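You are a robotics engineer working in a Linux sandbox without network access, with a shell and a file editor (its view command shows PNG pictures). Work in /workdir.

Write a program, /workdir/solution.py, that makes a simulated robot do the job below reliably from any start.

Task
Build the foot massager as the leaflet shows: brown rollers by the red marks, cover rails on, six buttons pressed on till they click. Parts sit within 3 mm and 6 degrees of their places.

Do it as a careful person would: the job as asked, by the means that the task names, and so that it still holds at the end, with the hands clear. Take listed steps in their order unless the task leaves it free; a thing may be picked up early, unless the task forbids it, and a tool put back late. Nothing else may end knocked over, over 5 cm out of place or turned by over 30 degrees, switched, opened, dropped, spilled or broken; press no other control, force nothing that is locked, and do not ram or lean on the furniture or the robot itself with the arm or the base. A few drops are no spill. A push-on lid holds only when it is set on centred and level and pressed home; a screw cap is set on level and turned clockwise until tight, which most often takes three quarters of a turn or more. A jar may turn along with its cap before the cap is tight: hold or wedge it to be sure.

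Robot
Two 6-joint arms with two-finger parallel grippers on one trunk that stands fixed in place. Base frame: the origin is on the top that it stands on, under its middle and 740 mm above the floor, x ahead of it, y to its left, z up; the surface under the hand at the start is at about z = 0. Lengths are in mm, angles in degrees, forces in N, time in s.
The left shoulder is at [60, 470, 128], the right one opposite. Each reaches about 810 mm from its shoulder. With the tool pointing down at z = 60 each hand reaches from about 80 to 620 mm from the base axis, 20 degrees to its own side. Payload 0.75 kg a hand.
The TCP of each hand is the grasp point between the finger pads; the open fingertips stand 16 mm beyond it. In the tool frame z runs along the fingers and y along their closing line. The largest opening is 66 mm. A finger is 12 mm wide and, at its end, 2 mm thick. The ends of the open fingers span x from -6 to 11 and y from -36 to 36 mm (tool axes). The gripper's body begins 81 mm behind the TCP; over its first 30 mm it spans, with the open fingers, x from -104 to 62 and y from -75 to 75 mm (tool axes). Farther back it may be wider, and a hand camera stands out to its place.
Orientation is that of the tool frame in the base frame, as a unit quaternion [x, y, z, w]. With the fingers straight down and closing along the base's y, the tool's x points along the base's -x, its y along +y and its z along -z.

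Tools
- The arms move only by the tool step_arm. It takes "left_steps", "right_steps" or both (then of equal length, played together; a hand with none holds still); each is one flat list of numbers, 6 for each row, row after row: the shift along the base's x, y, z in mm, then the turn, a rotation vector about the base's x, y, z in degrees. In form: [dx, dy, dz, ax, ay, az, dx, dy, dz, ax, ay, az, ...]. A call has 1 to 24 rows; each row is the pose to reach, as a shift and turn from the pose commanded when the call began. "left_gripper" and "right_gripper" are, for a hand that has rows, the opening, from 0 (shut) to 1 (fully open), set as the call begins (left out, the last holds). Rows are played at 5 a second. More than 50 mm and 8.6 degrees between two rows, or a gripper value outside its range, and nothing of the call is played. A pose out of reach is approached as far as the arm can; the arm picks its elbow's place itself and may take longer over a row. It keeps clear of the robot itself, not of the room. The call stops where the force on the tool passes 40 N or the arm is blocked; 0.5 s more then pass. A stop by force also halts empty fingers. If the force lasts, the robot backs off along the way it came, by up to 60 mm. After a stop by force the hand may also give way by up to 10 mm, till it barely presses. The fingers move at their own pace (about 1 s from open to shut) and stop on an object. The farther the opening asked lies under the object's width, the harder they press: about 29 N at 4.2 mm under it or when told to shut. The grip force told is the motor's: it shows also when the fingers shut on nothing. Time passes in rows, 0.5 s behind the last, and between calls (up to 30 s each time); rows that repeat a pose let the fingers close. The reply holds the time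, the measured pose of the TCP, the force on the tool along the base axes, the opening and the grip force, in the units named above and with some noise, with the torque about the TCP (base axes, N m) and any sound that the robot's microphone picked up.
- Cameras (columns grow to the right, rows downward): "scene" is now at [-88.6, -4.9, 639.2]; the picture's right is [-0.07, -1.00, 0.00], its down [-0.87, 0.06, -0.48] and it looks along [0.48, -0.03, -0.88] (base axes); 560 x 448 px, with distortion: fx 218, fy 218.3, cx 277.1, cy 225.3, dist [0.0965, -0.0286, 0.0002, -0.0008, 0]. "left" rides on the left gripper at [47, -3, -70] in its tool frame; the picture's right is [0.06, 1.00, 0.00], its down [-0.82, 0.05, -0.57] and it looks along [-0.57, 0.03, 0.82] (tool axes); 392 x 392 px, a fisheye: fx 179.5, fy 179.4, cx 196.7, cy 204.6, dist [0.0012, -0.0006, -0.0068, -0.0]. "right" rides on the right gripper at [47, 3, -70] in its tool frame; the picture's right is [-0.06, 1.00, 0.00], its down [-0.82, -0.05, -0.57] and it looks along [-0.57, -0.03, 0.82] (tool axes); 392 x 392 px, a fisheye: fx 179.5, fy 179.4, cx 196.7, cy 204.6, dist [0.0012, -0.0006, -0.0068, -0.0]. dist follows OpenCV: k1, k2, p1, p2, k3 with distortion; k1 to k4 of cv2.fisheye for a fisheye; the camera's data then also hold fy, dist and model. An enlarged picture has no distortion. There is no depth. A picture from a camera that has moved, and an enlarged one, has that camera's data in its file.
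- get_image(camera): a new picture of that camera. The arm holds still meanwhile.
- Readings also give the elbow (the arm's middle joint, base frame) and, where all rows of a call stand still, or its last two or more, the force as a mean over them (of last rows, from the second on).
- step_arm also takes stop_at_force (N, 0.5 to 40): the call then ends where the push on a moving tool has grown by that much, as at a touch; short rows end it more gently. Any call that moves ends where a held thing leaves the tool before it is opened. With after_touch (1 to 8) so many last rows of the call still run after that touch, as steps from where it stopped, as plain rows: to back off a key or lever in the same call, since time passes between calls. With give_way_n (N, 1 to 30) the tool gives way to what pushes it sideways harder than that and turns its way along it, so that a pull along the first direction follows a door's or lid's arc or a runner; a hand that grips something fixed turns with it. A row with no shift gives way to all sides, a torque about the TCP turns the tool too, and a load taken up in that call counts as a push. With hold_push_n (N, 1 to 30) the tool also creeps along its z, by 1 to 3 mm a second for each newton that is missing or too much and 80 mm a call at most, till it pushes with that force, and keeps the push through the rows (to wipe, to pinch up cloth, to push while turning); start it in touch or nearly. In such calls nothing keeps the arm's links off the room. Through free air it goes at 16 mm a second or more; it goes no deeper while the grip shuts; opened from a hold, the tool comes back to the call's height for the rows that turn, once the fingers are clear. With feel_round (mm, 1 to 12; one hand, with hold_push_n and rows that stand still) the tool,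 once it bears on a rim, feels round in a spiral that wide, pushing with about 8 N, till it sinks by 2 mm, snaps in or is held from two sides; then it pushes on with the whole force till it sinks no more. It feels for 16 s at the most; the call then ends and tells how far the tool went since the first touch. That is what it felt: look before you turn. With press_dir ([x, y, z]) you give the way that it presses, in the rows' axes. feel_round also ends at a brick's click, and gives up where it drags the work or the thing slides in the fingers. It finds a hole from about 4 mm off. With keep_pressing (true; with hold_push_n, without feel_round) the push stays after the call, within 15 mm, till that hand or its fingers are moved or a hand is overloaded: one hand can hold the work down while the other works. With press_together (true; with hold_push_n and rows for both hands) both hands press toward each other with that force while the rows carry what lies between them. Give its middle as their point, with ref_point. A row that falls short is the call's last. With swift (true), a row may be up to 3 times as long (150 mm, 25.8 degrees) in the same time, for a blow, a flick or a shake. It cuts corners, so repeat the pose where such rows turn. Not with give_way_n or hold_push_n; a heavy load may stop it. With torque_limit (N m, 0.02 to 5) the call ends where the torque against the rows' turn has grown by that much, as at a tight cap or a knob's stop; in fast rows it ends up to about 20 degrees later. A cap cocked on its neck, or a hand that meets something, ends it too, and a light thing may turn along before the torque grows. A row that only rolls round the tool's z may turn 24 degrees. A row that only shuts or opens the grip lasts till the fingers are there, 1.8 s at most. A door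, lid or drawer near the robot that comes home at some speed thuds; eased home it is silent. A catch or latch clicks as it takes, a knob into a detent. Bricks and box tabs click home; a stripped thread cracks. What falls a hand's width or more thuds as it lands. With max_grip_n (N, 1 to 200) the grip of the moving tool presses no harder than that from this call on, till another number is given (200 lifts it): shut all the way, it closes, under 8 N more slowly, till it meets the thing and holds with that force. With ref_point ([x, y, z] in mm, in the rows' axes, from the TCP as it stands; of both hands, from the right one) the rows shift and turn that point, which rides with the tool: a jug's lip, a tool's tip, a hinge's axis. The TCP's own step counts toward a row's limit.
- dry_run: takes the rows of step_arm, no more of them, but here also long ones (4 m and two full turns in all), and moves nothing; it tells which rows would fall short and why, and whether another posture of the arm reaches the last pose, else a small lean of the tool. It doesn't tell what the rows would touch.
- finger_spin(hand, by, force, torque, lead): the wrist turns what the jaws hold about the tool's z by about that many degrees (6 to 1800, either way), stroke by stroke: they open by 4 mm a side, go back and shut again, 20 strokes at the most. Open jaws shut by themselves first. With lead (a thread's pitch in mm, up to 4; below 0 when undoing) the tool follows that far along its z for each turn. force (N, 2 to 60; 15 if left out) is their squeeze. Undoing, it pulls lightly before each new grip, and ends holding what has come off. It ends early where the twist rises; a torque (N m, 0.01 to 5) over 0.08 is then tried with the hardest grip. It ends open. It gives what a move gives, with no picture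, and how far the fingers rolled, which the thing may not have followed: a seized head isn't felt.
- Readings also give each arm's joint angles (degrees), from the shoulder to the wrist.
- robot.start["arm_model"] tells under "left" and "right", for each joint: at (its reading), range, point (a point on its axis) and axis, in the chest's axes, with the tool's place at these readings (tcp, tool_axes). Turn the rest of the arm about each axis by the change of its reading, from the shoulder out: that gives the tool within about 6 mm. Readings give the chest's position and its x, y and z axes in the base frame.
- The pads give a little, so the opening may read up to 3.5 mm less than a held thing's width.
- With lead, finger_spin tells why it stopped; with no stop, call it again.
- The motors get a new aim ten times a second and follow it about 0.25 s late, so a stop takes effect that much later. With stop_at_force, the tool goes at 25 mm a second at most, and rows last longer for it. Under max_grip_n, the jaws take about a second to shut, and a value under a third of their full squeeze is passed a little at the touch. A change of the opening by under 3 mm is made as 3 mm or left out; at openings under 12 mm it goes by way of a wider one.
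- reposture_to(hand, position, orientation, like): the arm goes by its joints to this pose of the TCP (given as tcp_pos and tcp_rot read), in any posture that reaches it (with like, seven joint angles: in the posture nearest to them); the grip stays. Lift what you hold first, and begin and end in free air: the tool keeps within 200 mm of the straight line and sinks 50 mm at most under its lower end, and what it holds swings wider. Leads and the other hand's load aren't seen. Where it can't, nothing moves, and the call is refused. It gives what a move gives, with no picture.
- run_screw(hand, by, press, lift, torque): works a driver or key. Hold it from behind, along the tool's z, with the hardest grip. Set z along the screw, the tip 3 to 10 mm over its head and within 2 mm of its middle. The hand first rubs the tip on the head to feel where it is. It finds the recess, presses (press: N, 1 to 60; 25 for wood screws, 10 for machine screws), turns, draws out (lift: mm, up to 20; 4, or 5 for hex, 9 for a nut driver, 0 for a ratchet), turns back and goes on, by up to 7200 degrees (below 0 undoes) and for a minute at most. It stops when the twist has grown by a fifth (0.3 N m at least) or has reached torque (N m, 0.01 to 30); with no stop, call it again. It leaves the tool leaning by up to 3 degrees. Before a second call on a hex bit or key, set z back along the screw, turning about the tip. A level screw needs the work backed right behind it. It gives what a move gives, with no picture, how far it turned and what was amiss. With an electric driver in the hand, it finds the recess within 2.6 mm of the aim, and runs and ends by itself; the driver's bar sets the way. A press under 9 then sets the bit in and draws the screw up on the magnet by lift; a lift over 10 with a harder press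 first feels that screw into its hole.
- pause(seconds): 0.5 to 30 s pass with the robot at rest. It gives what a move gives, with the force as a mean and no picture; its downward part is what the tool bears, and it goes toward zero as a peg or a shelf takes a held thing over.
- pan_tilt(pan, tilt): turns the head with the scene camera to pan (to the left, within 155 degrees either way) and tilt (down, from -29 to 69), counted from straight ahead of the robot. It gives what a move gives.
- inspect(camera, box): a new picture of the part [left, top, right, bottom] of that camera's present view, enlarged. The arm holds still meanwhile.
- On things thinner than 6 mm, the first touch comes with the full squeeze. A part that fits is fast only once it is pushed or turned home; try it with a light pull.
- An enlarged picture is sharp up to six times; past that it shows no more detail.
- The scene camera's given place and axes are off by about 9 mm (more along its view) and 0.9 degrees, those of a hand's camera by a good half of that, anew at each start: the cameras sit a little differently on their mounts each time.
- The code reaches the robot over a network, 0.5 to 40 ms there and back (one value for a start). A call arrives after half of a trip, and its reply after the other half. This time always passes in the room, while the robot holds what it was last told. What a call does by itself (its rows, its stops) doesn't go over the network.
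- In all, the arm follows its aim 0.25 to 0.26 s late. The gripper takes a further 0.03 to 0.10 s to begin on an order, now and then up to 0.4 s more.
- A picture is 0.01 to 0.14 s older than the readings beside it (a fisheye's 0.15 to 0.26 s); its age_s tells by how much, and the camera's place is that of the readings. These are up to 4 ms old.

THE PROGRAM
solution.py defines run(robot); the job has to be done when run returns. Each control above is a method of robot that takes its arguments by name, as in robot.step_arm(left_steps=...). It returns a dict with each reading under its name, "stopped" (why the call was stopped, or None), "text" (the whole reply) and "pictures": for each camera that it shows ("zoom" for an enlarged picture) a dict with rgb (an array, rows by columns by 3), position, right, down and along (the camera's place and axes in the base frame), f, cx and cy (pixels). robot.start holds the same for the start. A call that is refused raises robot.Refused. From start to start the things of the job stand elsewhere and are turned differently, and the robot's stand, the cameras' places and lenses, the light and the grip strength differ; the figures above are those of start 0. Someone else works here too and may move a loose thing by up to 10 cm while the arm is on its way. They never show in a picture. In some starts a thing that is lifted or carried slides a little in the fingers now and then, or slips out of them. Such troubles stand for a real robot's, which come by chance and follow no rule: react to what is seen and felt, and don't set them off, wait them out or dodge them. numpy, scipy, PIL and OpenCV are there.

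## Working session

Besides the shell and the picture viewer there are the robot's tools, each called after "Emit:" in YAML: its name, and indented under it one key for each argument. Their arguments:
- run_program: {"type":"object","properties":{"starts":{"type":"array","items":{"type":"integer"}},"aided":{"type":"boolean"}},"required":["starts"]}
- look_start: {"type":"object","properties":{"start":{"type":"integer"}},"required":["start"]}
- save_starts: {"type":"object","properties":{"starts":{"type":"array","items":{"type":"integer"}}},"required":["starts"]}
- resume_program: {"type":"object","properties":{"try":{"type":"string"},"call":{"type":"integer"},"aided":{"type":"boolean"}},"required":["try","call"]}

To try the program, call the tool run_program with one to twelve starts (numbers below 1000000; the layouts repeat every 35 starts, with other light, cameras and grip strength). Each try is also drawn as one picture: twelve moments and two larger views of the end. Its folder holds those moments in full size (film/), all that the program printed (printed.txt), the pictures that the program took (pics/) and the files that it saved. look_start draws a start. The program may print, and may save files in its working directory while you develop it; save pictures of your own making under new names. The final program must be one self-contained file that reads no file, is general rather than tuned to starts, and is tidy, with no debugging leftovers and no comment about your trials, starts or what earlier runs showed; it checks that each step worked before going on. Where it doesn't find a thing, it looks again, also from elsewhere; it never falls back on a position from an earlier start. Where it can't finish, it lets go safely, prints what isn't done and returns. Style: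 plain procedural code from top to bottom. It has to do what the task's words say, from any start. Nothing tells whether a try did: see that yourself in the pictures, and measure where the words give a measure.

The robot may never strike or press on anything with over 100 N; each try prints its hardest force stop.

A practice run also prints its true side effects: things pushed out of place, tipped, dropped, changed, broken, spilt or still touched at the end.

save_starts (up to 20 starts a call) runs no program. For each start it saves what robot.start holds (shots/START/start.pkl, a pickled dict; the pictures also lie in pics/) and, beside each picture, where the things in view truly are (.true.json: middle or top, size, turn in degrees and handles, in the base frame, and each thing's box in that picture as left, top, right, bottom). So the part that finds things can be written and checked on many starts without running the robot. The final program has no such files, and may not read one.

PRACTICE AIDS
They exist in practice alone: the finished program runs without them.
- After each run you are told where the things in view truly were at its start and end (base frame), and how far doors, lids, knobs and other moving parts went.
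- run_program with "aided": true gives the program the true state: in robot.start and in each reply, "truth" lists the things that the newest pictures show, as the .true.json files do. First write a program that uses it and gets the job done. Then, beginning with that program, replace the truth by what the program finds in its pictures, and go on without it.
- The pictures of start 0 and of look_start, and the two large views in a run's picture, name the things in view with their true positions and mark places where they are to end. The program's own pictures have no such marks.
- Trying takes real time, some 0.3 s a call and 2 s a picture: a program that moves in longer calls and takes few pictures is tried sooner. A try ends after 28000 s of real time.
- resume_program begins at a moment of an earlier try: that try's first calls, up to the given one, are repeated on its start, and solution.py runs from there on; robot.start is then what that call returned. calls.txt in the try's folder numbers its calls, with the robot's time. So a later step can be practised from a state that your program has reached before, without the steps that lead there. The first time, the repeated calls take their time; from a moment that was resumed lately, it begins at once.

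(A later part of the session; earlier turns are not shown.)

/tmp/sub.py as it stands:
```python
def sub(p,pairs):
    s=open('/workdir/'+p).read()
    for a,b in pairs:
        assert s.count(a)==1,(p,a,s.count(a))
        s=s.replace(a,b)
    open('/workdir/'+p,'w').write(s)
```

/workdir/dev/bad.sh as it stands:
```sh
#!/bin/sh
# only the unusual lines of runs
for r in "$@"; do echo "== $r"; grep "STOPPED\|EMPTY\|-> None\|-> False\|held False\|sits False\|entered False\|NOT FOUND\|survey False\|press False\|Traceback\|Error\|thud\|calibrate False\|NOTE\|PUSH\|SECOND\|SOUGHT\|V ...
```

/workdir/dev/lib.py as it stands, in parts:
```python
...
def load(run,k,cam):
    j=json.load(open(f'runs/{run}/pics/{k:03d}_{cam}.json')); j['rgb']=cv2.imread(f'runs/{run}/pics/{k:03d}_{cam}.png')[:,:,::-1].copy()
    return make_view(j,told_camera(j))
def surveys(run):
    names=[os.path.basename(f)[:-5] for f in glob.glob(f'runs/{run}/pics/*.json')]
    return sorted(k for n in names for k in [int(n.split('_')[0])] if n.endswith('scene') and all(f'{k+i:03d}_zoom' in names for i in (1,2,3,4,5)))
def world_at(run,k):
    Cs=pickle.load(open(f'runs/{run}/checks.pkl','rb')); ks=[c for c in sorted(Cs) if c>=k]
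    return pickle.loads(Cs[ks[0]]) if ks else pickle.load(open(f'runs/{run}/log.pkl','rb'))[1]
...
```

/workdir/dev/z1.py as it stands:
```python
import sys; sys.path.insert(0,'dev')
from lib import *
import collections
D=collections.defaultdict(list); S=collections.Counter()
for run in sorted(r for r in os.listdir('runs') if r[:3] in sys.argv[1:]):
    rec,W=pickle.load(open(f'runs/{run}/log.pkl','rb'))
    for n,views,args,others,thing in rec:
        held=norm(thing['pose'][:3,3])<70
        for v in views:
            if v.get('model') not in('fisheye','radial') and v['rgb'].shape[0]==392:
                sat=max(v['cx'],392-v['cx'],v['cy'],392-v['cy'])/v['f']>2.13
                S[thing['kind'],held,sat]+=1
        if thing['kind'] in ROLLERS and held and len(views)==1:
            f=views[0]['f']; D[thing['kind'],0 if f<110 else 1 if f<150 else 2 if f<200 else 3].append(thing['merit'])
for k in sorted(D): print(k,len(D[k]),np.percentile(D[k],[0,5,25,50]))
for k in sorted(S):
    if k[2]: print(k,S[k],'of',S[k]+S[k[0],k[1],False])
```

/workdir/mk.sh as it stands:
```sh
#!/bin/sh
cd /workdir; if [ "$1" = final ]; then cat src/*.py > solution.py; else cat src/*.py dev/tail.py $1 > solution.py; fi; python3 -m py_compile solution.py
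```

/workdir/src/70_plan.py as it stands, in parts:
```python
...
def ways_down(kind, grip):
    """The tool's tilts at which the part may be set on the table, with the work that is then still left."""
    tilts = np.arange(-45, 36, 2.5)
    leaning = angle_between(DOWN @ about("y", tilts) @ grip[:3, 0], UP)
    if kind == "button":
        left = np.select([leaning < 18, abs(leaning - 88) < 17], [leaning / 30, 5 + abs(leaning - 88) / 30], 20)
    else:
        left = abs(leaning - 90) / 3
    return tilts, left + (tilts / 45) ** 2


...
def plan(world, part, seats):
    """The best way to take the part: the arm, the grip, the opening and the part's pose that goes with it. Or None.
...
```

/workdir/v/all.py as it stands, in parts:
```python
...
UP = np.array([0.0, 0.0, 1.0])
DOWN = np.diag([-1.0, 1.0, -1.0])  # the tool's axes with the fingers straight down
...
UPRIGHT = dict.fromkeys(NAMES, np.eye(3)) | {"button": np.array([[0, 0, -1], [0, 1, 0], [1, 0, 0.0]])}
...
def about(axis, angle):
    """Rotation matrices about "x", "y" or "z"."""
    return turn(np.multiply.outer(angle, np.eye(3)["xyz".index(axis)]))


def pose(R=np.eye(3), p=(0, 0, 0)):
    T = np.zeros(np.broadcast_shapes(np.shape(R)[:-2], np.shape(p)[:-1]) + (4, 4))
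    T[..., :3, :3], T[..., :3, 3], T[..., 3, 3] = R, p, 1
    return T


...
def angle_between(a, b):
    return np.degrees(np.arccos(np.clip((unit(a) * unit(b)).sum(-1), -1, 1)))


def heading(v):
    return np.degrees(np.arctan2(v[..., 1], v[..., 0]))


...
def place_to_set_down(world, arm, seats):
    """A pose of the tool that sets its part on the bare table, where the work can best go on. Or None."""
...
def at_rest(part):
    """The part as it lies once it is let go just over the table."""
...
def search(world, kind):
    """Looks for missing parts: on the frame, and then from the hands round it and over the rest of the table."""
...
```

```bash
cd /workdir && export OMP_NUM_THREADS=1 && cat > dev/p9.py <<'E'
import sys; sys.path.insert(0,'dev')
import lib
from lib import *
run=sys.argv[1]
ks=surveys(run)
_plan=plan
def pl(w,part,seats):
    t=time.time(); r=_plan(w,part,seats)
    if lib.SAY: print('    onward',part['pose'][:2,3].round(),'head %.0f'%heading(part['pose'][:3,0]),r and (r['arm']['hand'],round(r['cost'],1)),'%.1fs'%(time.time()-t))
    return r
lib.plan=pl; lib.SAY=False
for a in sys.argv[2:]:
    k,x,y=a.split(','); W=world_at(run,int(k)); seats=[s for s in W['steps'][-1] if not s['filled']]
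    v=load(run,ks[-1],'scene'); v['pose']=W['scene error']@v['pose']; lib.scene_view=lambda w,p=None:v
    part=min(W['loose'],key=lambda p:norm(p['pose'][:2,3]-[float(x),float(y)]))
    for it in range(5):
        lib.SAY=False; job=pl(W,part,seats); arm=job['arm']
        print(k,it,part['pose'][:3,3].round(),'head %.0f'%heading(part['pose'][:3,0]),arm['hand'],'cost %.1f'%job['cost'],job['direct'])
        if job['direct']: break
        W['loose']=[p for p in W['loose'] if p is not part]
        arm['held']={'kind':'button','pose':job['grip']}; arm['opening']=19.5; lib.SAY=it<1
        T=place_to_set_down(W,arm,seats); part=at_rest(dict(kind='button',pose=T@job['grip'])); arm['held']=None; W['loose'].append(part)
E
python3 dev/p9.py 037_start163 939,170,-119 969,171,-119 2>&1 | cut -c1-100; grep -A14 "^\[939 .*TAKE\|^\[794 .*TAKE" runs/037_start163/printed.txt | grep "f[0-9]*_button\|held" | sed 's/  */ /g' | cut -c1-110
```

```text
939 0 [ 170. -119.   10.] head 16 right cost 6.8 False
    onward [170. 180.] head 0 ('left', np.float64(1.8)) 0.1s
    onward [210. 120.] head 0 ('left', np.float64(1.8)) 0.1s
    onward [ 90. 220.] head 0 ('left', np.float64(1.7)) 0.1s
    onward [110. 140.] head 0 ('left', np.float64(1.8)) 0.1s
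    onward [70. 80.] head 0 ('left', np.float64(1.9)) 0.1s
    onward [110.  20.] head 0 ('left', np.float64(2.0)) 0.1s
939 1 [ 90. 220.   9.] head 0 left cost 1.7 True
969 0 [ 171. -119.   10.] head 119 right cost 6.7 False
    onward [170. 180.] head 0 ('left', np.float64(1.8)) 0.1s
    onward [210. 120.] head 0 ('left', np.float64(1.8)) 0.1s
    onward [ 90. 220.] head 0 ('left', np.float64(1.7)) 0.1s
    onward [110. 140.] head 0 ('left', np.float64(1.8)) 0.1s
    onward [70. 80.] head 0 ('left', np.float64(1.9)) 0.1s
    onward [110.  20.] head 0 ('left', np.float64(2.0)) 0.1s
969 1 [ 90. 220.   9.] head 0 left cost 1.7 True
[801 1205s] f221_button (431.0 -386.5 11.0|-22 0) moved [ 5.36 -2.35 1.98 0. 0. -0. ] agr 1.34
[801 1205s] f222_button (430.5 -386.5 8.9|0 180) moved [ 4.79 -2.3 -0.13 0. 180. 0. ] agr 1.16
[804 1212s] f223_button (430.8 -385.7 8.9|157 180) moved [ 0.34 0.76 -0.01 0. 0. -0. ] agr 1.22
[810 1222s] f224_button (3.6 0.2 9.6|-180 30) moved [ 0.13 0.15 -0.33 0. 0. -0. ] agr 1.00
[810 1222s] held True (3.6 0.2 9.6|-180 30) open 19.6
[814 1228s] f225_button (3.6 0.1 9.7|-180 30) moved [-0.05 -0. 0.04 0. 0. -0. ] agr 0.96
[814 1228s] held True (3.6 0.2 9.6|-180 30) open 19.6
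[829 1256s] f226_button (484.5 -330.1 15.3|-175 0) moved [ 0.43 1.88 -1.67 0. -0. -0. ] agr 1.36
[829 1256s] f227_button (484.9 -330.1 15.2|0 0) moved [ 0.8 1.88 -1.82 0. 0. 0. ] agr 1.33
[949 1443s] f246_button (175.4 -117.7 12.2|-146 0) moved [ 5. 1.65 1.72 0. -0.01 -0. ] agr 1.07
[949 1443s] f247_button (175.6 -118.5 10.3|0 180) moved [ 5.24 0.86 -0.21 -12.56 89.36 -12.56] agr 1.18
[952 1452s] f248_button (174.6 -117.6 10.1|21 180) moved [-0.99 0.83 -0.15 0. -0. -0. ] agr 1.17
[956 1458s] f249_button (2.7 0.1 10.0|-180 30) moved [-0.12 0.12 -0.77 0. 0. 0. ] agr 1.03
[956 1458s] held True (2.7 0.1 10.0|-180 30) open 19.8
[960 1464s] f250_button (2.7 0.1 10.0|-180 30) moved [ 0. 0.01 0.03 0. -0. -0. ] agr 0.89
[960 1464s] held True (2.7 0.1 10.0|-180 30) open 19.8
[974 1489s] f251_button (168.4 -114.1 12.5|134 0) moved [-2.73 5.31 2.01 -0. -0. 0. ] agr 1.30
[974 1489s] f252_button (168.3 -114.5 10.3|0 180) moved [ -2.81 4.9 -0.19 -89.88 53.19 -89.88] agr 1.16
```

```bash
cd /workdir && python3 - <<'E'
import glob,re
for f in sorted(glob.glob('runs/0[23]*/printed.txt')):
    L=open(f).read().split('\n'); held=None
    for i,l in enumerate(L):
        m=re.search(r'held True \(.*\|(-?\d+) (\d+)\)',l)
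        if m: held=m.groups()
        m=re.search(r'set_down -> True \((\S+) (\S+) (10.5|9.0)\|',l)
        if m:
            x,y=float(m[1]),float(m[2]); low=[k for k in L[i-3:i] if 'lower' in k]
            for j in range(i+1,len(L)):
                t=re.search(r'TAKE button \((\S+) (\S+)',L[j])
                if t and abs(float(t[1])-x)<25 and abs(float(t[2])-y)<25:
                    r=[re.search(r'\|(-?\d+ \d+)\)',k)[1] for k in L[j+1:j+3] if '_button' in k]
                    if m[3]=='10.5' or r[-1]!='0 0': print(f[5:17],'held',held,'meant',m[3],'found',r[-1:])
                    break
E
```

```text
020_start5/p held ('180', '30') meant 10.5 found ['-30 90']
021_start39/ held ('180', '30') meant 10.5 found ['0 180']
021_start39/ held ('180', '30') meant 10.5 found ['120 90']
021_start39/ held ('180', '30') meant 10.5 found ['-30 90']
021_start43/ held ('-180', '30') meant 10.5 found ['0 180']
021_start43/ held ('-180', '30') meant 10.5 found ['0 180']
021_start43/ held ('-180', '30') meant 10.5 found ['165 90']
021_start47/ held ('180', '30') meant 10.5 found ['120 90']
021_start61/ held ('-180', '30') meant 10.5 found ['180 90']
021_start61/ held ('-180', '30') meant 10.5 found ['120 90']
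021_start67/ held ('180', '30') meant 10.5 found ['-30 90']
021_start67/ held ('180', '30') meant 10.5 found ['165 90']
024_start66/ held ('180', '30') meant 10.5 found ['120 90']
024_start66/ held ('180', '30') meant 10.5 found ['120 90']
024_start66/ held ('0', '143') meant 9.0 found ['0 180']
024_start66/ held ('-180', '30') meant 10.5 found ['0 180']
024_start66/ held ('0', '45') meant 10.5 found ['30 90']
026_start101 held ('180', '30') meant 10.5 found ['0 180']
026_start101 held ('180', '30') meant 10.5 found ['0 180']
026_start101 held ('-180', '30') meant 10.5 found ['0 180']
026_start101 held ('180', '30') meant 10.5 found ['105 90']
026_start101 held ('-180', '30') meant 10.5 found ['15 90']
026_start101 held ('180', '30') meant 10.5 found ['120 90']
026_start101 held ('180', '90') meant 10.5 found ['0 180']
026_start101 held ('-180', '90') meant 10.5 found ['165 90']
026_start101 held ('180', '30') meant 10.5 found ['0 180']
026_start101 held ('180', '30') meant 10.5 found ['15 90']
026_start101 held ('-180', '120') meant 9.0 found ['-105 90']
026_start101 held ('-180', '53') meant 10.5 found ['15 90']
026_start101 held ('0', '45') meant 10.5 found ['30 90']
026_start94/ held ('-180', '30') meant 10.5 found ['-90 90']
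026_start94/ held ('-0', '157') meant 9.0 found ['45 90']
026_start94/ held ('180', '90') meant 10.5 found ['-90 90']
027_start101 held ('-180', '30') meant 10.5 found ['120 90']
027_start101 held ('180', '30') meant 10.5 found ['0 180']
027_start101 held ('180', '30') meant 10.5 found ['0 180']
027_start101 held ('180', '30') meant 10.5 found ['120 90']
029_start164 held ('-180', '30') meant 10.5 found ['0 180']
029_start164 held ('-180', '30') meant 10.5 found ['0 180']
029_start164 held ('180', '30') meant 10.5 found ['0 180']
029_start164 held ('180', '30') meant 10.5 found ['0 180']
029_start164 held ('180', '30') meant 10.5 found ['0 180']
029_start164 held ('180', '30') meant 10.5 found ['-90 90']
033_start153 held ('180', '173') meant 9.0 found ['0 180']
033_start153 held ('-1', '180') meant 9.0 found ['135 90']
033_start153 held ('-180', '30') meant 10.5 found ['105 90']
033_start153 held ('-180', '90') meant 10.5 found ['45 90']
033_start153 held ('180', '173') meant 9.0 found ['0 180']
033_start153 held ('-180', '30') meant 10.5 found ['30 90']
033_start153 held ('-0', '158') meant 9.0 found ['135 90']
033_start153 held ('-180', '120') meant 9.0 found ['0 180']
033_start153 held ('-180', '30') meant 10.5 found ['-165 90']
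037_start163 held ('180', '30') meant 10.5 found ['-30 90']
037_start163 held ('-180', '30') meant 10.5 found ['0 180']
037_start163 held ('-180', '30') meant 10.5 found ['0 180']
037_start163 held ('-180', '30') meant 10.5 found ['0 180']
037_start163 held ('180', '30') meant 10.5 found ['120 90']
037_start171 held ('180', '30') meant 10.5 found ['180 90']
037_start171 held ('-180', '30') meant 10.5 found ['165 90']
038_start155 held ('-180', '30') meant 10.5 found ['120 90']
038_start156 held ('-180', '30') meant 10.5 found ['0 180']
038_start156 held ('-180', '30') meant 10.5 found ['165 90']
038_start158 held ('-180', '30') meant 10.5 found ['-105 90']
```

```bash
cd /workdir && export OMP_NUM_THREADS=1 && cat > /tmp/e.py <<'E'
import sys,re; sys.path.insert(0,'/tmp')
from sub import sub
sub('src/70_plan.py',[
('''    """The tool's tilts at which the part may be set on the table, with the work that is then still left."""
''','''    """The tool's tilts at which the part may be set on the table, with the work that is then still left.

    A button that lies on its dome is righted by way of its side; laid with the dome too low, it tips back."""
'''),
('''        left = np.select([leaning < 18, abs(leaning - 88) < 17], [leaning / 30, 5 + abs(leaning - 88) / 30], 20)
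''','''        sideways = 5 + abs(leaning - 88) / 30 + np.maximum(leaning - 98, 0) / 2
        left = np.select([leaning < 18, abs(leaning - 88) < 18], [leaning / 30, sideways], 20)
''')])
E
python3 /tmp/e.py; python3 - <<'E'
import sys; sys.path.insert(0,'dev')
from lib import *
W=world_at('037_start163',939); seats=[s for s in W['steps'][-1] if not s['filled']]
W['loose']=[]
for xy in [(170,-119),(335,-387),(430,-386),(500,-350),(150,-370),(100,-330),(250,-250),(90,220),(300,300),(520,-100)]:
    p=dict(kind='button',pose=pose(about('y',180)@UPRIGHT['button'],(*xy,9 if abs(xy[1])>355 or xy[0]<200 else 17)))
    j=plan(W,p,seats); t,l=ways_down('button',j['grip'])
    print(xy,j['arm']['hand'],'%.1f'%j['cost'],'tilt %.1f'%angle_between((j['pose']@inv(j['grip']))[:3,2],-UP),t[l.argmin()],angle_between(DOWN@about('y',t[l.argmin()])@j['grip'][:3,0],UP).round(1),j['grip'][2,3])
E
./mk.sh; cp -r src old/src_039
```

```text
(170, -119) right 12.2 tilt 37.5 -45.0 97.5 10.0
(335, -387) right 12.0 tilt 37.5 -45.0 97.5 10.0
(430, -386) right 12.2 tilt 37.5 -45.0 97.5 10.0
(500, -350) right 12.3 tilt 37.5 -45.0 97.5 10.0
(150, -370) right 12.0 tilt 37.5 -45.0 97.5 10.0
(100, -330) right 12.0 tilt 37.5 -45.0 97.5 10.0
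(250, -250) right 12.0 tilt 37.5 -45.0 97.5 10.0
(90, 220) left 12.0 tilt 37.5 -45.0 97.5 10.0
(300, 300) left 12.0 tilt 37.5 -45.0 97.5 10.0
(520, -100) right 12.6 tilt 37.5 -45.0 97.5 10.0
```

Emit:
run_program:
  starts: [165,168,169,170,173,174,197,199,206]

```text
start 165: the program ran to its end; ended at 1476 s after 990 calls; force stops 0; side effects: none; picture: runs/039_start165/film.png
truly, at the start (base frame, mm): roller frame middle [370.0, -39.0, 29.0], turned 168.0 degrees; smooth foot roller middle [362.0, 226.0, 23.0], turned -99.0 degrees; ribbed foot roller middle [232.0, 246.0, 23.0], turned -99.0 degrees; knobbed foot roller middle [428.0, 215.0, 23.0], turned -99.0 degrees; ribbed foot roller middle [297.0, 236.0, 23.0], turned -99.0 degrees; smooth foot roller middle [323.0, -250.0, 23.0], turned -90.0 degrees; ribbed foot roller middle [455.0, -250.0, 23.0], turned -90.0 degrees; knobbed foot roller middle [128.0, -208.0, 16.0], turned -144.0 degrees; ribbed foot roller middle [389.0, -250.0, 23.0], turned -90.0 degrees; cover rail middle [341.0, 311.0, 14.0], turned -99.0 degrees; cover rail middle [349.0, 361.0, 14.0], turned -99.0 degrees; cover rail middle [355.0, -331.0, 14.0], turned -90.0 degrees; wooden button middle [261.0, -429.0, 9.0], turned -110.0 degrees; wooden button middle [280.0, -383.0, 17.0], turned -90.0 degrees; wooden button middle [330.0, -383.0, 17.0], turned -90.0 degrees; wooden button middle [380.0, -383.0, 17.0], turned -90.0 degrees
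truly, at the end (base frame, mm): roller frame middle [370.0, -39.0, 29.0], turned 168.0 degrees; smooth foot roller middle [331.0, 40.0, 31.0], turned 168.0 degrees; ribbed foot roller middle [410.0, -118.0, 31.0], turned 168.0 degrees; knobbed foot roller middle [420.0, -73.0, 31.0], turned -12.0 degrees; ribbed foot roller middle [301.0, -94.0, 31.0], turned -12.0 degrees; smooth foot roller middle [439.0, 16.0, 31.0], turned -12.0 degrees; ribbed foot roller middle [429.0, -29.0, 31.0], turned 167.0 degrees; knobbed foot roller middle [312.0, -49.0, 31.0], turned -12.0 degrees; ribbed foot roller middle [321.0, -5.0, 31.0], turned 168.0 degrees; cover rail middle [370.0, -39.0, 42.0], turned 168.0 degrees; cover rail middle [478.0, -63.0, 42.0], turned 168.0 degrees; cover rail middle [262.0, -16.0, 42.0], turned -12.0 degrees; wooden button middle [282.0, 76.0, 57.0], turned -175.0 degrees; wooden button middle [459.0, -154.0, 57.0], turned 157.0 degrees; wooden button middle [242.0, -106.0, 57.0], turned -73.0 degrees; wooden button middle [350.0, -130.0, 57.0], turned -178.0 degrees
   0.    0.  ] agr 1.15
[990 1469s] review 17
The massager is built.
                                                                                                                                                                                                                                                                                                                                                                                                                                                                                                                                                                                                                                                                                                                                                                                                                                                                                                                                                                                                                                                                                                                                                                                                                                                                      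                                                                                                                                                                                                                                                                                                                                                                                                                                                                                                                                                                                                                                                                                                                                                                                                                                                                                                                                                                                                                                                                                                                                                                                                                          
left: [] real 1053 s, cpu 159

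start 168: the program ran to its end; ended at 1364 s after 929 calls; force stops 0; side effects: none; picture: runs/039_start168/film.png
truly, at the start (base frame, mm): roller frame middle [224.0, 24.0, 29.0], turned -168.0 degrees; smooth foot roller middle [390.0, 268.0, 23.0], turned -88.0 degrees; ribbed foot roller middle [229.0, 264.0, 23.0], turned -93.0 degrees; knobbed foot roller middle [504.0, 287.0, 23.0], turned 175.0 degrees; ribbed foot roller middle [324.0, 266.0, 23.0], turned -88.0 degrees; smooth foot roller middle [323.0, -200.0, 23.0], turned -90.0 degrees; ribbed foot roller middle [455.0, -200.0, 23.0], turned -90.0 degrees; knobbed foot roller middle [149.0, -166.0, 16.0], turned 53.0 degrees; ribbed foot roller middle [389.0, -200.0, 23.0], turned -90.0 degrees; cover rail middle [355.0, 348.0, 14.0], turned -88.0 degrees; cover rail middle [373.0, 415.0, 14.0], turned 82.0 degrees; cover rail middle [355.0, -281.0, 14.0], turned -90.0 degrees; wooden button middle [173.0, -321.0, 9.0], turned 73.0 degrees; wooden button middle [177.0, -384.0, 9.0], turned -1.0 degrees; wooden button middle [290.0, -336.0, 17.0], turned 6.0 degrees; wooden button middle [380.0, -333.0, 17.0], turned -90.0 degrees
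truly, at the end (base frame, mm): roller frame middle [224.0, 24.0, 29.0], turned -168.0 degrees; smooth foot roller middle [156.0, 81.0, 31.0], turned 12.0 degrees; ribbed foot roller middle [275.0, 59.0, 31.0], turned 12.0 degrees; knobbed foot roller middle [284.0, 13.0, 31.0], turned 12.0 degrees; ribbed foot roller middle [166.0, 36.0, 31.0], turned 12.0 degrees; smooth foot roller middle [264.0, 103.0, 31.0], turned 12.0 degrees; ribbed foot roller middle [294.0, -32.0, 31.0], turned -168.0 degrees; knobbed foot roller middle [175.0, -10.0, 31.0], turned -168.0 degrees; ribbed foot roller middle [184.0, -55.0, 31.0], turned 12.0 degrees; cover rail middle [225.0, 24.0, 42.0], turned -168.0 degrees; cover rail middle [333.0, 47.0, 42.0], turned -168.0 degrees; cover rail middle [116.0, 2.0, 42.0], turned 12.0 degrees; wooden button middle [97.0, 93.0, 57.0], turned -39.0 degrees; wooden button middle [205.0, 115.0, 57.0], turned -171.0 degrees; wooden button middle [135.0, -89.0, 57.0], turned -14.0 degrees; wooden button middle [244.0, -67.0, 57.0], turned 74.0 degrees
SECOND LOOK ribbed sits
[928 1359s] review 17
The massager is built.
                                                                                                                                                                                                                                                                                                                                                                                                                                                                                                                                                                                                                                                                                                                                                                                                                                                                                                                                                                                                                                                                                                                                                                                                                                                                                     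                                                                                                                                                                                                                                                                                                                                                                                                                                                                                                                                                                                                                                                                                                                                                                                                                                                                                                                                                                                                                                                                                                                                                                                                           
left: [] real 1015 s, cpu 151

start 169: the program ran to its end; ended at 1228 s after 845 calls; force stops 0; side effects: none; picture: runs/039_start169/film.png
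truly, at the start (base frame, mm): roller frame middle [248.0, 10.0, 29.0], turned -167.0 degrees; smooth foot roller middle [382.0, 269.0, 23.0], turned -76.0 degrees; ribbed foot roller middle [254.0, 237.0, 23.0], turned -76.0 degrees; knobbed foot roller middle [446.0, 285.0, 23.0], turned -76.0 degrees; ribbed foot roller middle [318.0, 253.0, 23.0], turned -76.0 degrees; smooth foot roller middle [323.0, -200.0, 23.0], turned -90.0 degrees; ribbed foot roller middle [455.0, -200.0, 23.0], turned -90.0 degrees; knobbed foot roller middle [161.0, -195.0, 16.0], turned -86.0 degrees; ribbed foot roller middle [389.0, -200.0, 23.0], turned -90.0 degrees; cover rail middle [330.0, 339.0, 14.0], turned -76.0 degrees; cover rail middle [317.0, 389.0, 14.0], turned -76.0 degrees; cover rail middle [355.0, -281.0, 14.0], turned -90.0 degrees; wooden button middle [159.0, -370.0, 9.0], turned 64.0 degrees; wooden button middle [242.0, -383.0, 9.0], turned -138.0 degrees; wooden button middle [341.0, -347.0, 17.0], turned -146.0 degrees; wooden button middle [380.0, -333.0, 17.0], turned -90.0 degrees
truly, at the end (base frame, mm): roller frame middle [248.0, 10.0, 29.0], turned -167.0 degrees; smooth foot roller middle [179.0, 65.0, 31.0], turned -167.0 degrees; ribbed foot roller middle [297.0, 46.0, 31.0], turned -167.0 degrees; knobbed foot roller middle [307.0, 0.0, 31.0], turned -167.0 degrees; ribbed foot roller middle [189.0, 21.0, 31.0], turned -167.0 degrees; smooth foot roller middle [286.0, 89.0, 31.0], turned 13.0 degrees; ribbed foot roller middle [318.0, -44.0, 31.0], turned 13.0 degrees; knobbed foot roller middle [199.0, -25.0, 31.0], turned 13.0 degrees; ribbed foot roller middle [209.0, -70.0, 31.0], turned -167.0 degrees; cover rail middle [248.0,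 10.0, 42.0], turned -167.0 degrees; cover rail middle [356.0, 36.0, 42.0], turned -167.0 degrees; cover rail middle [140.0, -15.0, 42.0], turned 13.0 degrees; wooden button middle [335.0, 126.0, 57.0], turned -118.0 degrees; wooden button middle [161.0, -106.0, 57.0], turned -42.0 degrees; wooden button middle [377.0, -55.0, 57.0], turned 19.0 degrees; wooden button middle [269.0, -80.0, 57.0], turned 14.0 degrees
    0.    0.  ] agr 1.26
[845 1222s] review 17
The massager is built.
                                                                                                                                                                                                                                                                                                                                                                                                                                                                                                                                                                                                                                                                                                                                                                                                                                                                                                                                                                                                                                                                                                                                                                                                                                                                                                                                                                                                                                                                                                                                                                                                                                                                                                                                                                                                                                                                                                                                                                                       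                                                                                                                                                                                                                                                                                                                                                                                                                                                                                                         
left: [] real 937 s, cpu 141

start 170: the program ran to its end; ended at 1402 s after 957 calls; force stops 0; side effects: none; picture: runs/039_start170/film.png
truly, at the start (base frame, mm): roller frame middle [375.0, 28.0, 29.0], turned -174.0 degrees; smooth foot roller middle [355.0, 253.0, 23.0], turned -80.0 degrees; ribbed foot roller middle [225.0, 230.0, 23.0], turned -80.0 degrees; knobbed foot roller middle [420.0, 264.0, 23.0], turned -80.0 degrees; ribbed foot roller middle [290.0, 241.0, 23.0], turned -80.0 degrees; smooth foot roller middle [323.0, -200.0, 23.0], turned -90.0 degrees; ribbed foot roller middle [455.0, -200.0, 23.0], turned -90.0 degrees; knobbed foot roller middle [132.0, -200.0, 16.0], turned -18.0 degrees; ribbed foot roller middle [389.0, -200.0, 23.0], turned -90.0 degrees; cover rail middle [308.0, 327.0, 14.0], turned -80.0 degrees; cover rail middle [299.0, 377.0, 14.0], turned -80.0 degrees; cover rail middle [355.0, -281.0, 14.0], turned -90.0 degrees; wooden button middle [230.0, -333.0, 17.0], turned -90.0 degrees; wooden button middle [280.0, -333.0, 17.0], turned -90.0 degrees; wooden button middle [330.0, -333.0, 17.0], turned -90.0 degrees; wooden button middle [380.0, -333.0, 17.0], turned -90.0 degrees
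truly, at the end (base frame, mm): roller frame middle [375.0, 29.0, 29.0], turned -174.0 degrees; smooth foot roller middle [313.0, 92.0, 31.0], turned 6.0 degrees; ribbed foot roller middle [429.0, 56.0, 31.0], turned -174.0 degrees; knobbed foot roller middle [323.0, -1.0, 31.0], turned -174.0 degrees; ribbed foot roller middle [318.0, 46.0, 31.0], turned 6.0 degrees; smooth foot roller middle [424.0, 102.0, 31.0], turned 6.0 degrees; ribbed foot roller middle [438.0, -34.0, 31.0], turned -174.0 degrees; knobbed foot roller middle [432.0, 11.0, 31.0], turned 6.0 degrees; ribbed foot roller middle [328.0, -46.0, 31.0], turned 6.0 degrees; cover rail middle [265.0, 17.0, 42.0], turned -174.0 degrees; cover rail middle [375.0, 28.0, 42.0], turned -174.0 degrees; cover rail middle [485.0, 40.0, 42.0], turned 6.0 degrees; wooden button middle [274.0, -75.0, 57.0], turned -153.0 degrees; wooden button middle [385.0, -64.0, 57.0], turned 146.0 degrees; wooden button middle [255.0, 110.0, 57.0], turned 139.0 degrees; wooden button middle [495.0, -53.0, 57.0], turned 145.0 degrees
   0.   -0.  ] agr 1.14
[957 1395s] review 17
The massager is built.
                                                                                                                                                                                                                                                                                                                                                                                                                                                                                                                                                                                                                                                                                                                                                                                                                                                                                                                                                                                                                                                                                                                                                                                                                                                                                      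                                                                                                                                                                                                                                                                                                                                                                                                                                                                                                                                                                                                                                                                                                                                                                                                                                                                                                                                                                                                                                                                                                                                                                                                          
left: [] real 1089 s, cpu 187

start 173: the program ran to its end; ended at 1304 s after 904 calls; force stops 0; side effects: none; picture: runs/039_start173/film.png
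truly, at the start (base frame, mm): roller frame middle [360.0, 33.0, 29.0], turned 81.0 degrees; smooth foot roller middle [355.0, 262.0, 23.0], turned -86.0 degrees; ribbed foot roller middle [223.0, 254.0, 23.0], turned -86.0 degrees; knobbed foot roller middle [420.0, 266.0, 23.0], turned -86.0 degrees; ribbed foot roller middle [289.0, 258.0, 23.0], turned -86.0 degrees; smooth foot roller middle [323.0, -200.0, 23.0], turned -90.0 degrees; ribbed foot roller middle [455.0, -200.0, 23.0], turned -90.0 degrees; knobbed foot roller middle [131.0, -197.0, 16.0], turned -54.0 degrees; ribbed foot roller middle [389.0, -200.0, 23.0], turned -90.0 degrees; cover rail middle [316.0, 341.0, 14.0], turned -86.0 degrees; cover rail middle [313.0, 392.0, 14.0], turned -86.0 degrees; cover rail middle [355.0, -281.0, 14.0], turned -90.0 degrees; wooden button middle [165.0, -345.0, 9.0], turned -159.0 degrees; wooden button middle [280.0, -333.0, 17.0], turned -90.0 degrees; wooden button middle [321.0, -324.0, 17.0], turned -17.0 degrees; wooden button middle [380.0, -333.0, 17.0], turned -90.0 degrees
truly, at the end (base frame, mm): roller frame middle [360.0, 33.0, 29.0], turned 81.0 degrees; smooth foot roller middle [437.0, 77.0, 31.0], turned 81.0 degrees; ribbed foot roller middle [301.0, 99.0, 31.0], turned -99.0 degrees; knobbed foot roller middle [346.0, 91.0, 31.0], turned -99.0 degrees; ribbed foot roller middle [391.0, 84.0, 31.0], turned 81.0 degrees; smooth foot roller middle [419.0, -32.0, 31.0], turned 81.0 degrees; ribbed foot roller middle [283.0, -11.0, 31.0], turned 81.0 degrees; knobbed foot roller middle [329.0, -18.0, 31.0], turned -99.0 degrees; ribbed foot roller middle [374.0, -26.0, 31.0], turned -99.0 degrees; cover rail middle [377.0, 143.0,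 42.0], turned -99.0 degrees; cover rail middle [359.0, 33.0, 42.0], turned -99.0 degrees; cover rail middle [342.0, -77.0, 42.0], turned -99.0 degrees; wooden button middle [285.0, 157.0, 57.0], turned 56.0 degrees; wooden button middle [434.0, -91.0, 57.0], turned 47.0 degrees; wooden button middle [251.0, -62.0, 57.0], turned 135.0 degrees; wooden button middle [268.0, 48.0, 57.0], turned 81.0 degrees
 SECOND LOOK smooth sits
[903 1299s] review 17
The massager is built.
                                                                                                                                                                                                                                                                                                                                                                                                                                                                                                                                                                                                                                                                                                                                                                                                                                                                                                                                                                                                                                                                                                                                                                                                                                                                                                                                                                                                                                                                                                                                                                                                                                                                                                                                                                                                                                                                                                                                                                                                  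                                                                                                                                                                                                                                                                                                                                                                                                                                                                                              
left: [] real 980 s, cpu 148

start 174: the program ran to its end; ended at 1488 s after 1013 calls; force stops 0; side effects: none; picture: runs/039_start174/film.png
truly, at the start (base frame, mm): roller frame middle [335.0, 59.0, 29.0], turned 169.0 degrees; smooth foot roller middle [391.0, 270.0, 23.0], turned -93.0 degrees; ribbed foot roller middle [259.0, 276.0, 23.0], turned -93.0 degrees; ribbed foot roller middle [325.0, 273.0, 23.0], turned -93.0 degrees; smooth foot roller middle [323.0, -200.0, 23.0], turned -90.0 degrees; ribbed foot roller middle [455.0, -200.0, 23.0], turned -90.0 degrees; knobbed foot roller middle [231.0, -142.0, 23.0], turned -109.0 degrees; ribbed foot roller middle [389.0, -200.0, 23.0], turned -90.0 degrees; cover rail middle [361.0, 352.0, 14.0], turned -93.0 degrees; cover rail middle [363.0, 403.0, 14.0], turned -93.0 degrees; cover rail middle [355.0, -281.0, 14.0], turned -90.0 degrees; wooden button middle [171.0, -330.0, 9.0], turned 71.0 degrees; wooden button middle [172.0, -377.0, 9.0], turned -17.0 degrees; wooden button middle [342.0, -325.0, 17.0], turned -105.0 degrees; wooden button middle [380.0, -333.0, 17.0], turned -90.0 degrees; wooden button middle [430.0, -333.0, 17.0], turned -90.0 degrees
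truly, at the end (base frame, mm): roller frame middle [335.0, 59.0, 29.0], turned 169.0 degrees; smooth foot roller middle [293.0, 138.0, 31.0], turned -10.0 degrees; ribbed foot roller middle [394.0, 71.0, 31.0], turned -11.0 degrees; knobbed foot roller middle [385.0, 26.0, 31.0], turned 169.0 degrees; ribbed foot roller middle [285.0, 93.0, 31.0], turned -11.0 degrees; smooth foot roller middle [403.0, 116.0, 31.0], turned -10.0 degrees; ribbed foot roller middle [378.0, -19.0, 31.0], turned 170.0 degrees; knobbed foot roller middle [277.0, 47.0, 31.0], turned -11.0 degrees; ribbed foot roller middle [268.0, 2.0, 31.0], turned -11.0 degrees; cover rail middle [226.0, 80.0, 42.0], turned 170.0 degrees; cover rail middle [335.0, 60.0, 42.0], turned 169.0 degrees; cover rail middle [444.0, 39.0, 42.0], turned -10.0 degrees; wooden button middle [243.0, 171.0, 57.0], turned -71.0 degrees; wooden button middle [461.0, 130.0, 57.0], turned 48.0 degrees; wooden button middle [427.0, -52.0, 57.0], turned 59.0 degrees; wooden button middle [318.0, -32.0, 57.0], turned 66.0 degrees
 -0.   -0.  ] agr 1.05
[1013 1482s] review 17
The massager is built.
                                                                                                                                                                                                                                                                                                                                                                                                                                                                                                                                                                                                                                                                                                                                                                                                                                                                                                                                                                                                                                                                                                                                                                                                                                                                                     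                                                                                                                                                                                                                                                                                                                                                                                                                                                                                                                                                                                                                                                                                                                                                                                                                                                                                                                                                                                                                                                                                                                                                                                                           
left: [] real 1069 s, cpu 153

start 197: the program ran to its end; ended at 1338 s after 893 calls; force stops 0; side effects: none; picture: runs/039_start197/film.png
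truly, at the start (base frame, mm): roller frame middle [271.0, 63.0, 29.0], turned -178.0 degrees; smooth foot roller middle [377.0, 269.0, 23.0], turned -94.0 degrees; ribbed foot roller middle [224.0, 278.0, 24.0], turned 42.0 degrees; knobbed foot roller middle [443.0, 264.0, 23.0], turned -94.0 degrees; ribbed foot roller middle [312.0, 273.0, 23.0], turned -94.0 degrees; smooth foot roller middle [323.0, -200.0, 23.0], turned -90.0 degrees; ribbed foot roller middle [455.0, -200.0, 23.0], turned -90.0 degrees; knobbed foot roller middle [168.0, -185.0, 16.0], turned 141.0 degrees; ribbed foot roller middle [389.0, -200.0, 23.0], turned -90.0 degrees; cover rail middle [349.0, 352.0, 14.0], turned -94.0 degrees; cover rail middle [353.0, 403.0, 14.0], turned -94.0 degrees; cover rail middle [355.0, -281.0, 14.0], turned -90.0 degrees; wooden button middle [169.0, -374.0, 9.0], turned 141.0 degrees; wooden button middle [280.0, -333.0, 17.0], turned -90.0 degrees; wooden button middle [330.0, -333.0, 17.0], turned -90.0 degrees; wooden button middle [380.0, -333.0, 17.0], turned -90.0 degrees
truly, at the end (base frame, mm): roller frame middle [271.0, 64.0, 29.0], turned -178.0 degrees; smooth foot roller middle [325.0, 134.0, 31.0], turned -178.0 degrees; ribbed foot roller middle [325.0, 89.0, 31.0], turned -178.0 degrees; knobbed foot roller middle [215.0, 39.0, 31.0], turned 2.0 degrees; ribbed foot roller middle [215.0, 86.0, 31.0], turned 2.0 degrees; smooth foot roller middle [214.0, 132.0, 31.0], turned 2.0 degrees; ribbed foot roller middle [329.0, -3.0, 31.0], turned -178.0 degrees; knobbed foot roller middle [327.0, 42.0, 31.0], turned 2.0 degrees; ribbed foot roller middle [217.0, -6.0, 31.0], turned 2.0 degrees; cover rail middle [160.0, 61.0, 42.0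], turned -178.0 degrees; cover rail middle [271.0, 64.0, 42.0], turned -178.0 degrees; cover rail middle [382.0, 68.0, 42.0], turned 2.0 degrees; wooden button middle [268.0, 157.0, 57.0], turned 17.0 degrees; wooden button middle [274.0, -29.0, 57.0], turned 179.0 degrees; wooden button middle [163.0, -32.0, 57.0], turned -143.0 degrees; wooden button middle [385.0, -25.0, 57.0], turned -173.0 degrees
  -0.    0.  ] agr 1.17
[893 1331s] review 17
The massager is built.
                                                                                                                                                                                                                                                                                                                                                                                                                                                                                                                                                                                                                                                                                                                                                                                                                                                                                                                                                                                                                                                                                                                                                                                                                                                                                                                                                                                                                                                                                                                                                                                                                                                                                                                                                                                                                                                                                                                                                                                                    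                                                                                                                                                                                                                                                                                                                                                                                                                                                                                            
left: [] real 1003 s, cpu 158

start 199: the program ran to its end; ended at 1495 s after 1022 calls; force stops 0; side effects: none; picture: runs/039_start199/film.png
truly, at the start (base frame, mm): roller frame middle [302.0, 58.0, 29.0], turned -86.0 degrees; smooth foot roller middle [375.0, 276.0, 23.0], turned -87.0 degrees; ribbed foot roller middle [243.0, 270.0, 23.0], turned -87.0 degrees; knobbed foot roller middle [470.0, 251.0, 24.0], turned -78.0 degrees; ribbed foot roller middle [309.0, 273.0, 23.0], turned -87.0 degrees; smooth foot roller middle [323.0, -200.0, 23.0], turned -90.0 degrees; ribbed foot roller middle [455.0, -200.0, 23.0], turned -90.0 degrees; knobbed foot roller middle [171.0, -200.0, 19.0], turned -21.0 degrees; ribbed foot roller middle [389.0, -164.0, 23.0], turned -91.0 degrees; cover rail middle [337.0, 355.0, 14.0], turned -87.0 degrees; cover rail middle [335.0, 406.0, 14.0], turned -87.0 degrees; cover rail middle [355.0, -281.0, 14.0], turned -90.0 degrees; wooden button middle [85.0, -343.0, 9.0], turned 136.0 degrees; wooden button middle [273.0, -383.0, 9.0], turned 175.0 degrees; wooden button middle [330.0, -333.0, 17.0], turned -90.0 degrees; wooden button middle [380.0, -333.0, 17.0], turned -90.0 degrees
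truly, at the end (base frame, mm): roller frame middle [302.0, 58.0, 29.0], turned -86.0 degrees; smooth foot roller middle [229.0, 110.0, 31.0], turned -86.0 degrees; ribbed foot roller middle [368.0, 118.0, 31.0], turned -86.0 degrees; knobbed foot roller middle [321.0, 116.0, 31.0], turned -87.0 degrees; ribbed foot roller middle [276.0, 113.0, 31.0], turned -86.0 degrees; smooth foot roller middle [238.0, -2.0, 31.0], turned -86.0 degrees; ribbed foot roller middle [374.0, 6.0, 31.0], turned -86.0 degrees; knobbed foot roller middle [328.0, 4.0, 31.0], turned -86.0 degrees; ribbed foot roller middle [283.0, 1.0, 31.0], turned -86.0 degrees; cover rail middle [296.0, 169.0, 42.0], turned -86.0 degrees; cover rail middle [302.0, 58.0, 42.0], turned -86.0 degrees; cover rail middle [309.0, -53.0, 42.0], turned -86.0 degrees; wooden button middle [388.0, 175.0, 57.0], turned 81.0 degrees; wooden button middle [203.0, 163.0, 57.0], turned 163.0 degrees; wooden button middle [402.0, -47.0, 57.0], turned 30.0 degrees; wooden button middle [210.0, 53.0, 57.0], turned 78.0 degrees
ECOND LOOK ribbed sits
[1021 1490s] review 17
The massager is built.
                                                                                                                                                                                                                                                                                                                                                                                                                                                                                                                                                                                                                                                                                                                                                                                                                                                                                                                                                                                                                                                                                                                                                                                                                                                                                     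                                                                                                                                                                                                                                                                                                                                                                                                                                                                                                                                                                                                                                                                                                                                                                                                                                                                                                                                                                                                                                                                                                                                                                                                           
left: [] real 1115 s, cpu 184

start 206: the program ran to its end; ended at 1549 s after 1032 calls; force stops 0; side effects: none; picture: runs/039_start206/film.png
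truly, at the start (base frame, mm): roller frame middle [296.0, 22.0, 29.0], turned -88.0 degrees; smooth foot roller middle [373.0, 272.0, 23.0], turned -92.0 degrees; ribbed foot roller middle [239.0, 246.0, 23.0], turned -94.0 degrees; knobbed foot roller middle [439.0, 269.0, 23.0], turned -92.0 degrees; ribbed foot roller middle [307.0, 275.0, 23.0], turned -92.0 degrees; smooth foot roller middle [323.0, -200.0, 23.0], turned -90.0 degrees; ribbed foot roller middle [455.0, -200.0, 23.0], turned -90.0 degrees; knobbed foot roller middle [102.0, -228.0, 16.0], turned -152.0 degrees; ribbed foot roller middle [389.0, -200.0, 23.0], turned -90.0 degrees; cover rail middle [342.0, 355.0, 14.0], turned -92.0 degrees; cover rail middle [344.0, 405.0, 14.0], turned -92.0 degrees; cover rail middle [355.0, -281.0, 14.0], turned -90.0 degrees; wooden button middle [145.0, -371.0, 9.0], turned 124.0 degrees; wooden button middle [177.0, -338.0, 9.0], turned 13.0 degrees; wooden button middle [351.0, -384.0, 9.0], turned 171.0 degrees; wooden button middle [393.0, -361.0, 12.0], turned 1.0 degrees
truly, at the end (base frame, mm): roller frame middle [296.0, 21.0, 29.0], turned -88.0 degrees; smooth foot roller middle [226.0, 76.0, 31.0], turned -88.0 degrees; ribbed foot roller middle [364.0, 79.0, 31.0], turned -89.0 degrees; knobbed foot roller middle [317.0, 78.0, 31.0], turned 92.0 degrees; ribbed foot roller middle [272.0, 76.0, 31.0], turned -88.0 degrees; smooth foot roller middle [229.0, -36.0, 31.0], turned -88.0 degrees; ribbed foot roller middle [367.0, -31.0, 31.0], turned 92.0 degrees; knobbed foot roller middle [321.0, -33.0, 31.0], turned -89.0 degrees; ribbed foot roller middle [275.0, -34.0, 31.0], turned -88.0 degrees; cover rail middle [293.0, 132.0, 42.0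], turned -89.0 degrees; cover rail middle [296.0, 22.0, 42.0], turned -88.0 degrees; cover rail middle [299.0, -90.0, 42.0], turned -88.0 degrees; wooden button middle [386.0, 135.0, 57.0], turned -58.0 degrees; wooden button middle [389.0, 24.0, 57.0], turned -150.0 degrees; wooden button middle [203.0, 19.0, 57.0], turned 64.0 degrees; wooden button middle [200.0, 130.0, 57.0], turned 173.0 degrees
  0.    0.  ] agr 1.23
[1032 1543s] review 17
The massager is built.
                                                                                                                                                                                                                                                                                                                                                                                                                                                                                                                                                                                                                                                                                                                                                                                                                                                                                                                                                                                                                                                                                                                                                                                                                                                                                                                                                                                                                                                                                                                                                                                                                                                                                                                                                                                                                                                                                                                                                                                                      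                                                                                                                                                                                                                                                                                                                                                                                                                                                                                          
left: [] real 1135 s, cpu 189
```

```bash
cd /workdir; for r in runs/039_*; do echo $r $(grep -c "SOUND.*snap" $r/printed.txt); done; N=40 W=100 dev/bad.sh $(ls runs | grep ^039_) | grep -v "VISIT\|review\|sits$" | head -120
```

```text
runs/039_start165 6
runs/039_start168 6
runs/039_start169 6
runs/039_start170 6
runs/039_start173 6
runs/039_start174 6
runs/039_start197 6
runs/039_start199 6
runs/039_start206 6
== 039_start165
[17 34s] f007_frame NOT FOUND
[38 86s] f015_frame NOT FOUND
== 039_start168
== 039_start169
[569 792s] f144_frame NOT FOUND
== 039_start170
[707 1023s] take -> None
[870 1259s] attain -> False [-2.16 -0.58 -5.72 -0.37 0.12 0.02] [6.11 10.11 -0.77]
== 039_start173
[37 86s] f015_frame NOT FOUND
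== 039_start174
[706 1001s] entered False [-0.25 1.95 9.22 0.82 0.34 2. ]
[838 1199s] attain -> False [0.68 1.31 5.86 0.47 -0.2 -0.02] [3.24 9.25 1.26]
== 039_start197
[59 132s] STOPPED stopped in row 10 (left hand): the held thing left the tool; the commanded pose is
[59 132s] EMPTY HAND (385.4 264.0 60.6|85 89)
[59 132s] held False (3.6 0.0 5.1|180 90) open 0.0
[60 133s] EMPTY HAND (385.5 264.0 60.7|85 89)
[62 138s] take -> None
== 039_start199
[13 24s] f005_frame NOT FOUND
[29 73s] f011_frame NOT FOUND
[32 77s] f012_frame NOT FOUND
[262 416s] take -> None
[440 646s] entered False [1.2 1. 20.89 0.42 0.36 -0.34]
[640 890s] take -> None
== 039_start206
[22 44s] f009_frame NOT FOUND
[587 801s] take -> None
```

```bash
cd /workdir; export OMP_NUM_THREADS=1; python3 dev/z1.py 039 | tail -40; cat mk.sh; wc -l src/*.py
```

```text
('green', 2) 29 [1.13 1.16 1.22 1.26]
('green', 3) 45 [1.01 1.12 1.2  1.26]
('ribbed', 2) 55 [0.65 0.68 0.73 0.78]
('ribbed', 3) 93 [0.56 0.67 0.74 0.81]
('smooth', 2) 34 [0.76 0.82 0.95 1.05]
('smooth', 3) 42 [0.7  0.77 0.94 1.03]
#!/bin/sh
cd /workdir; if [ "$1" = final ]; then cat src/*.py > solution.py; else cat src/*.py dev/tail.py $1 > solution.py; fi; python3 -m py_compile solution.py
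   75 src/00_head.py
   63 src/10_geometry.py
  165 src/20_shapes.py
  211 src/30_edges.py
  170 src/40_arm.py
  205 src/50_survey.py
  390 src/60_room.py
  163 src/70_plan.py
  439 src/80_job.py
 1881 total
```

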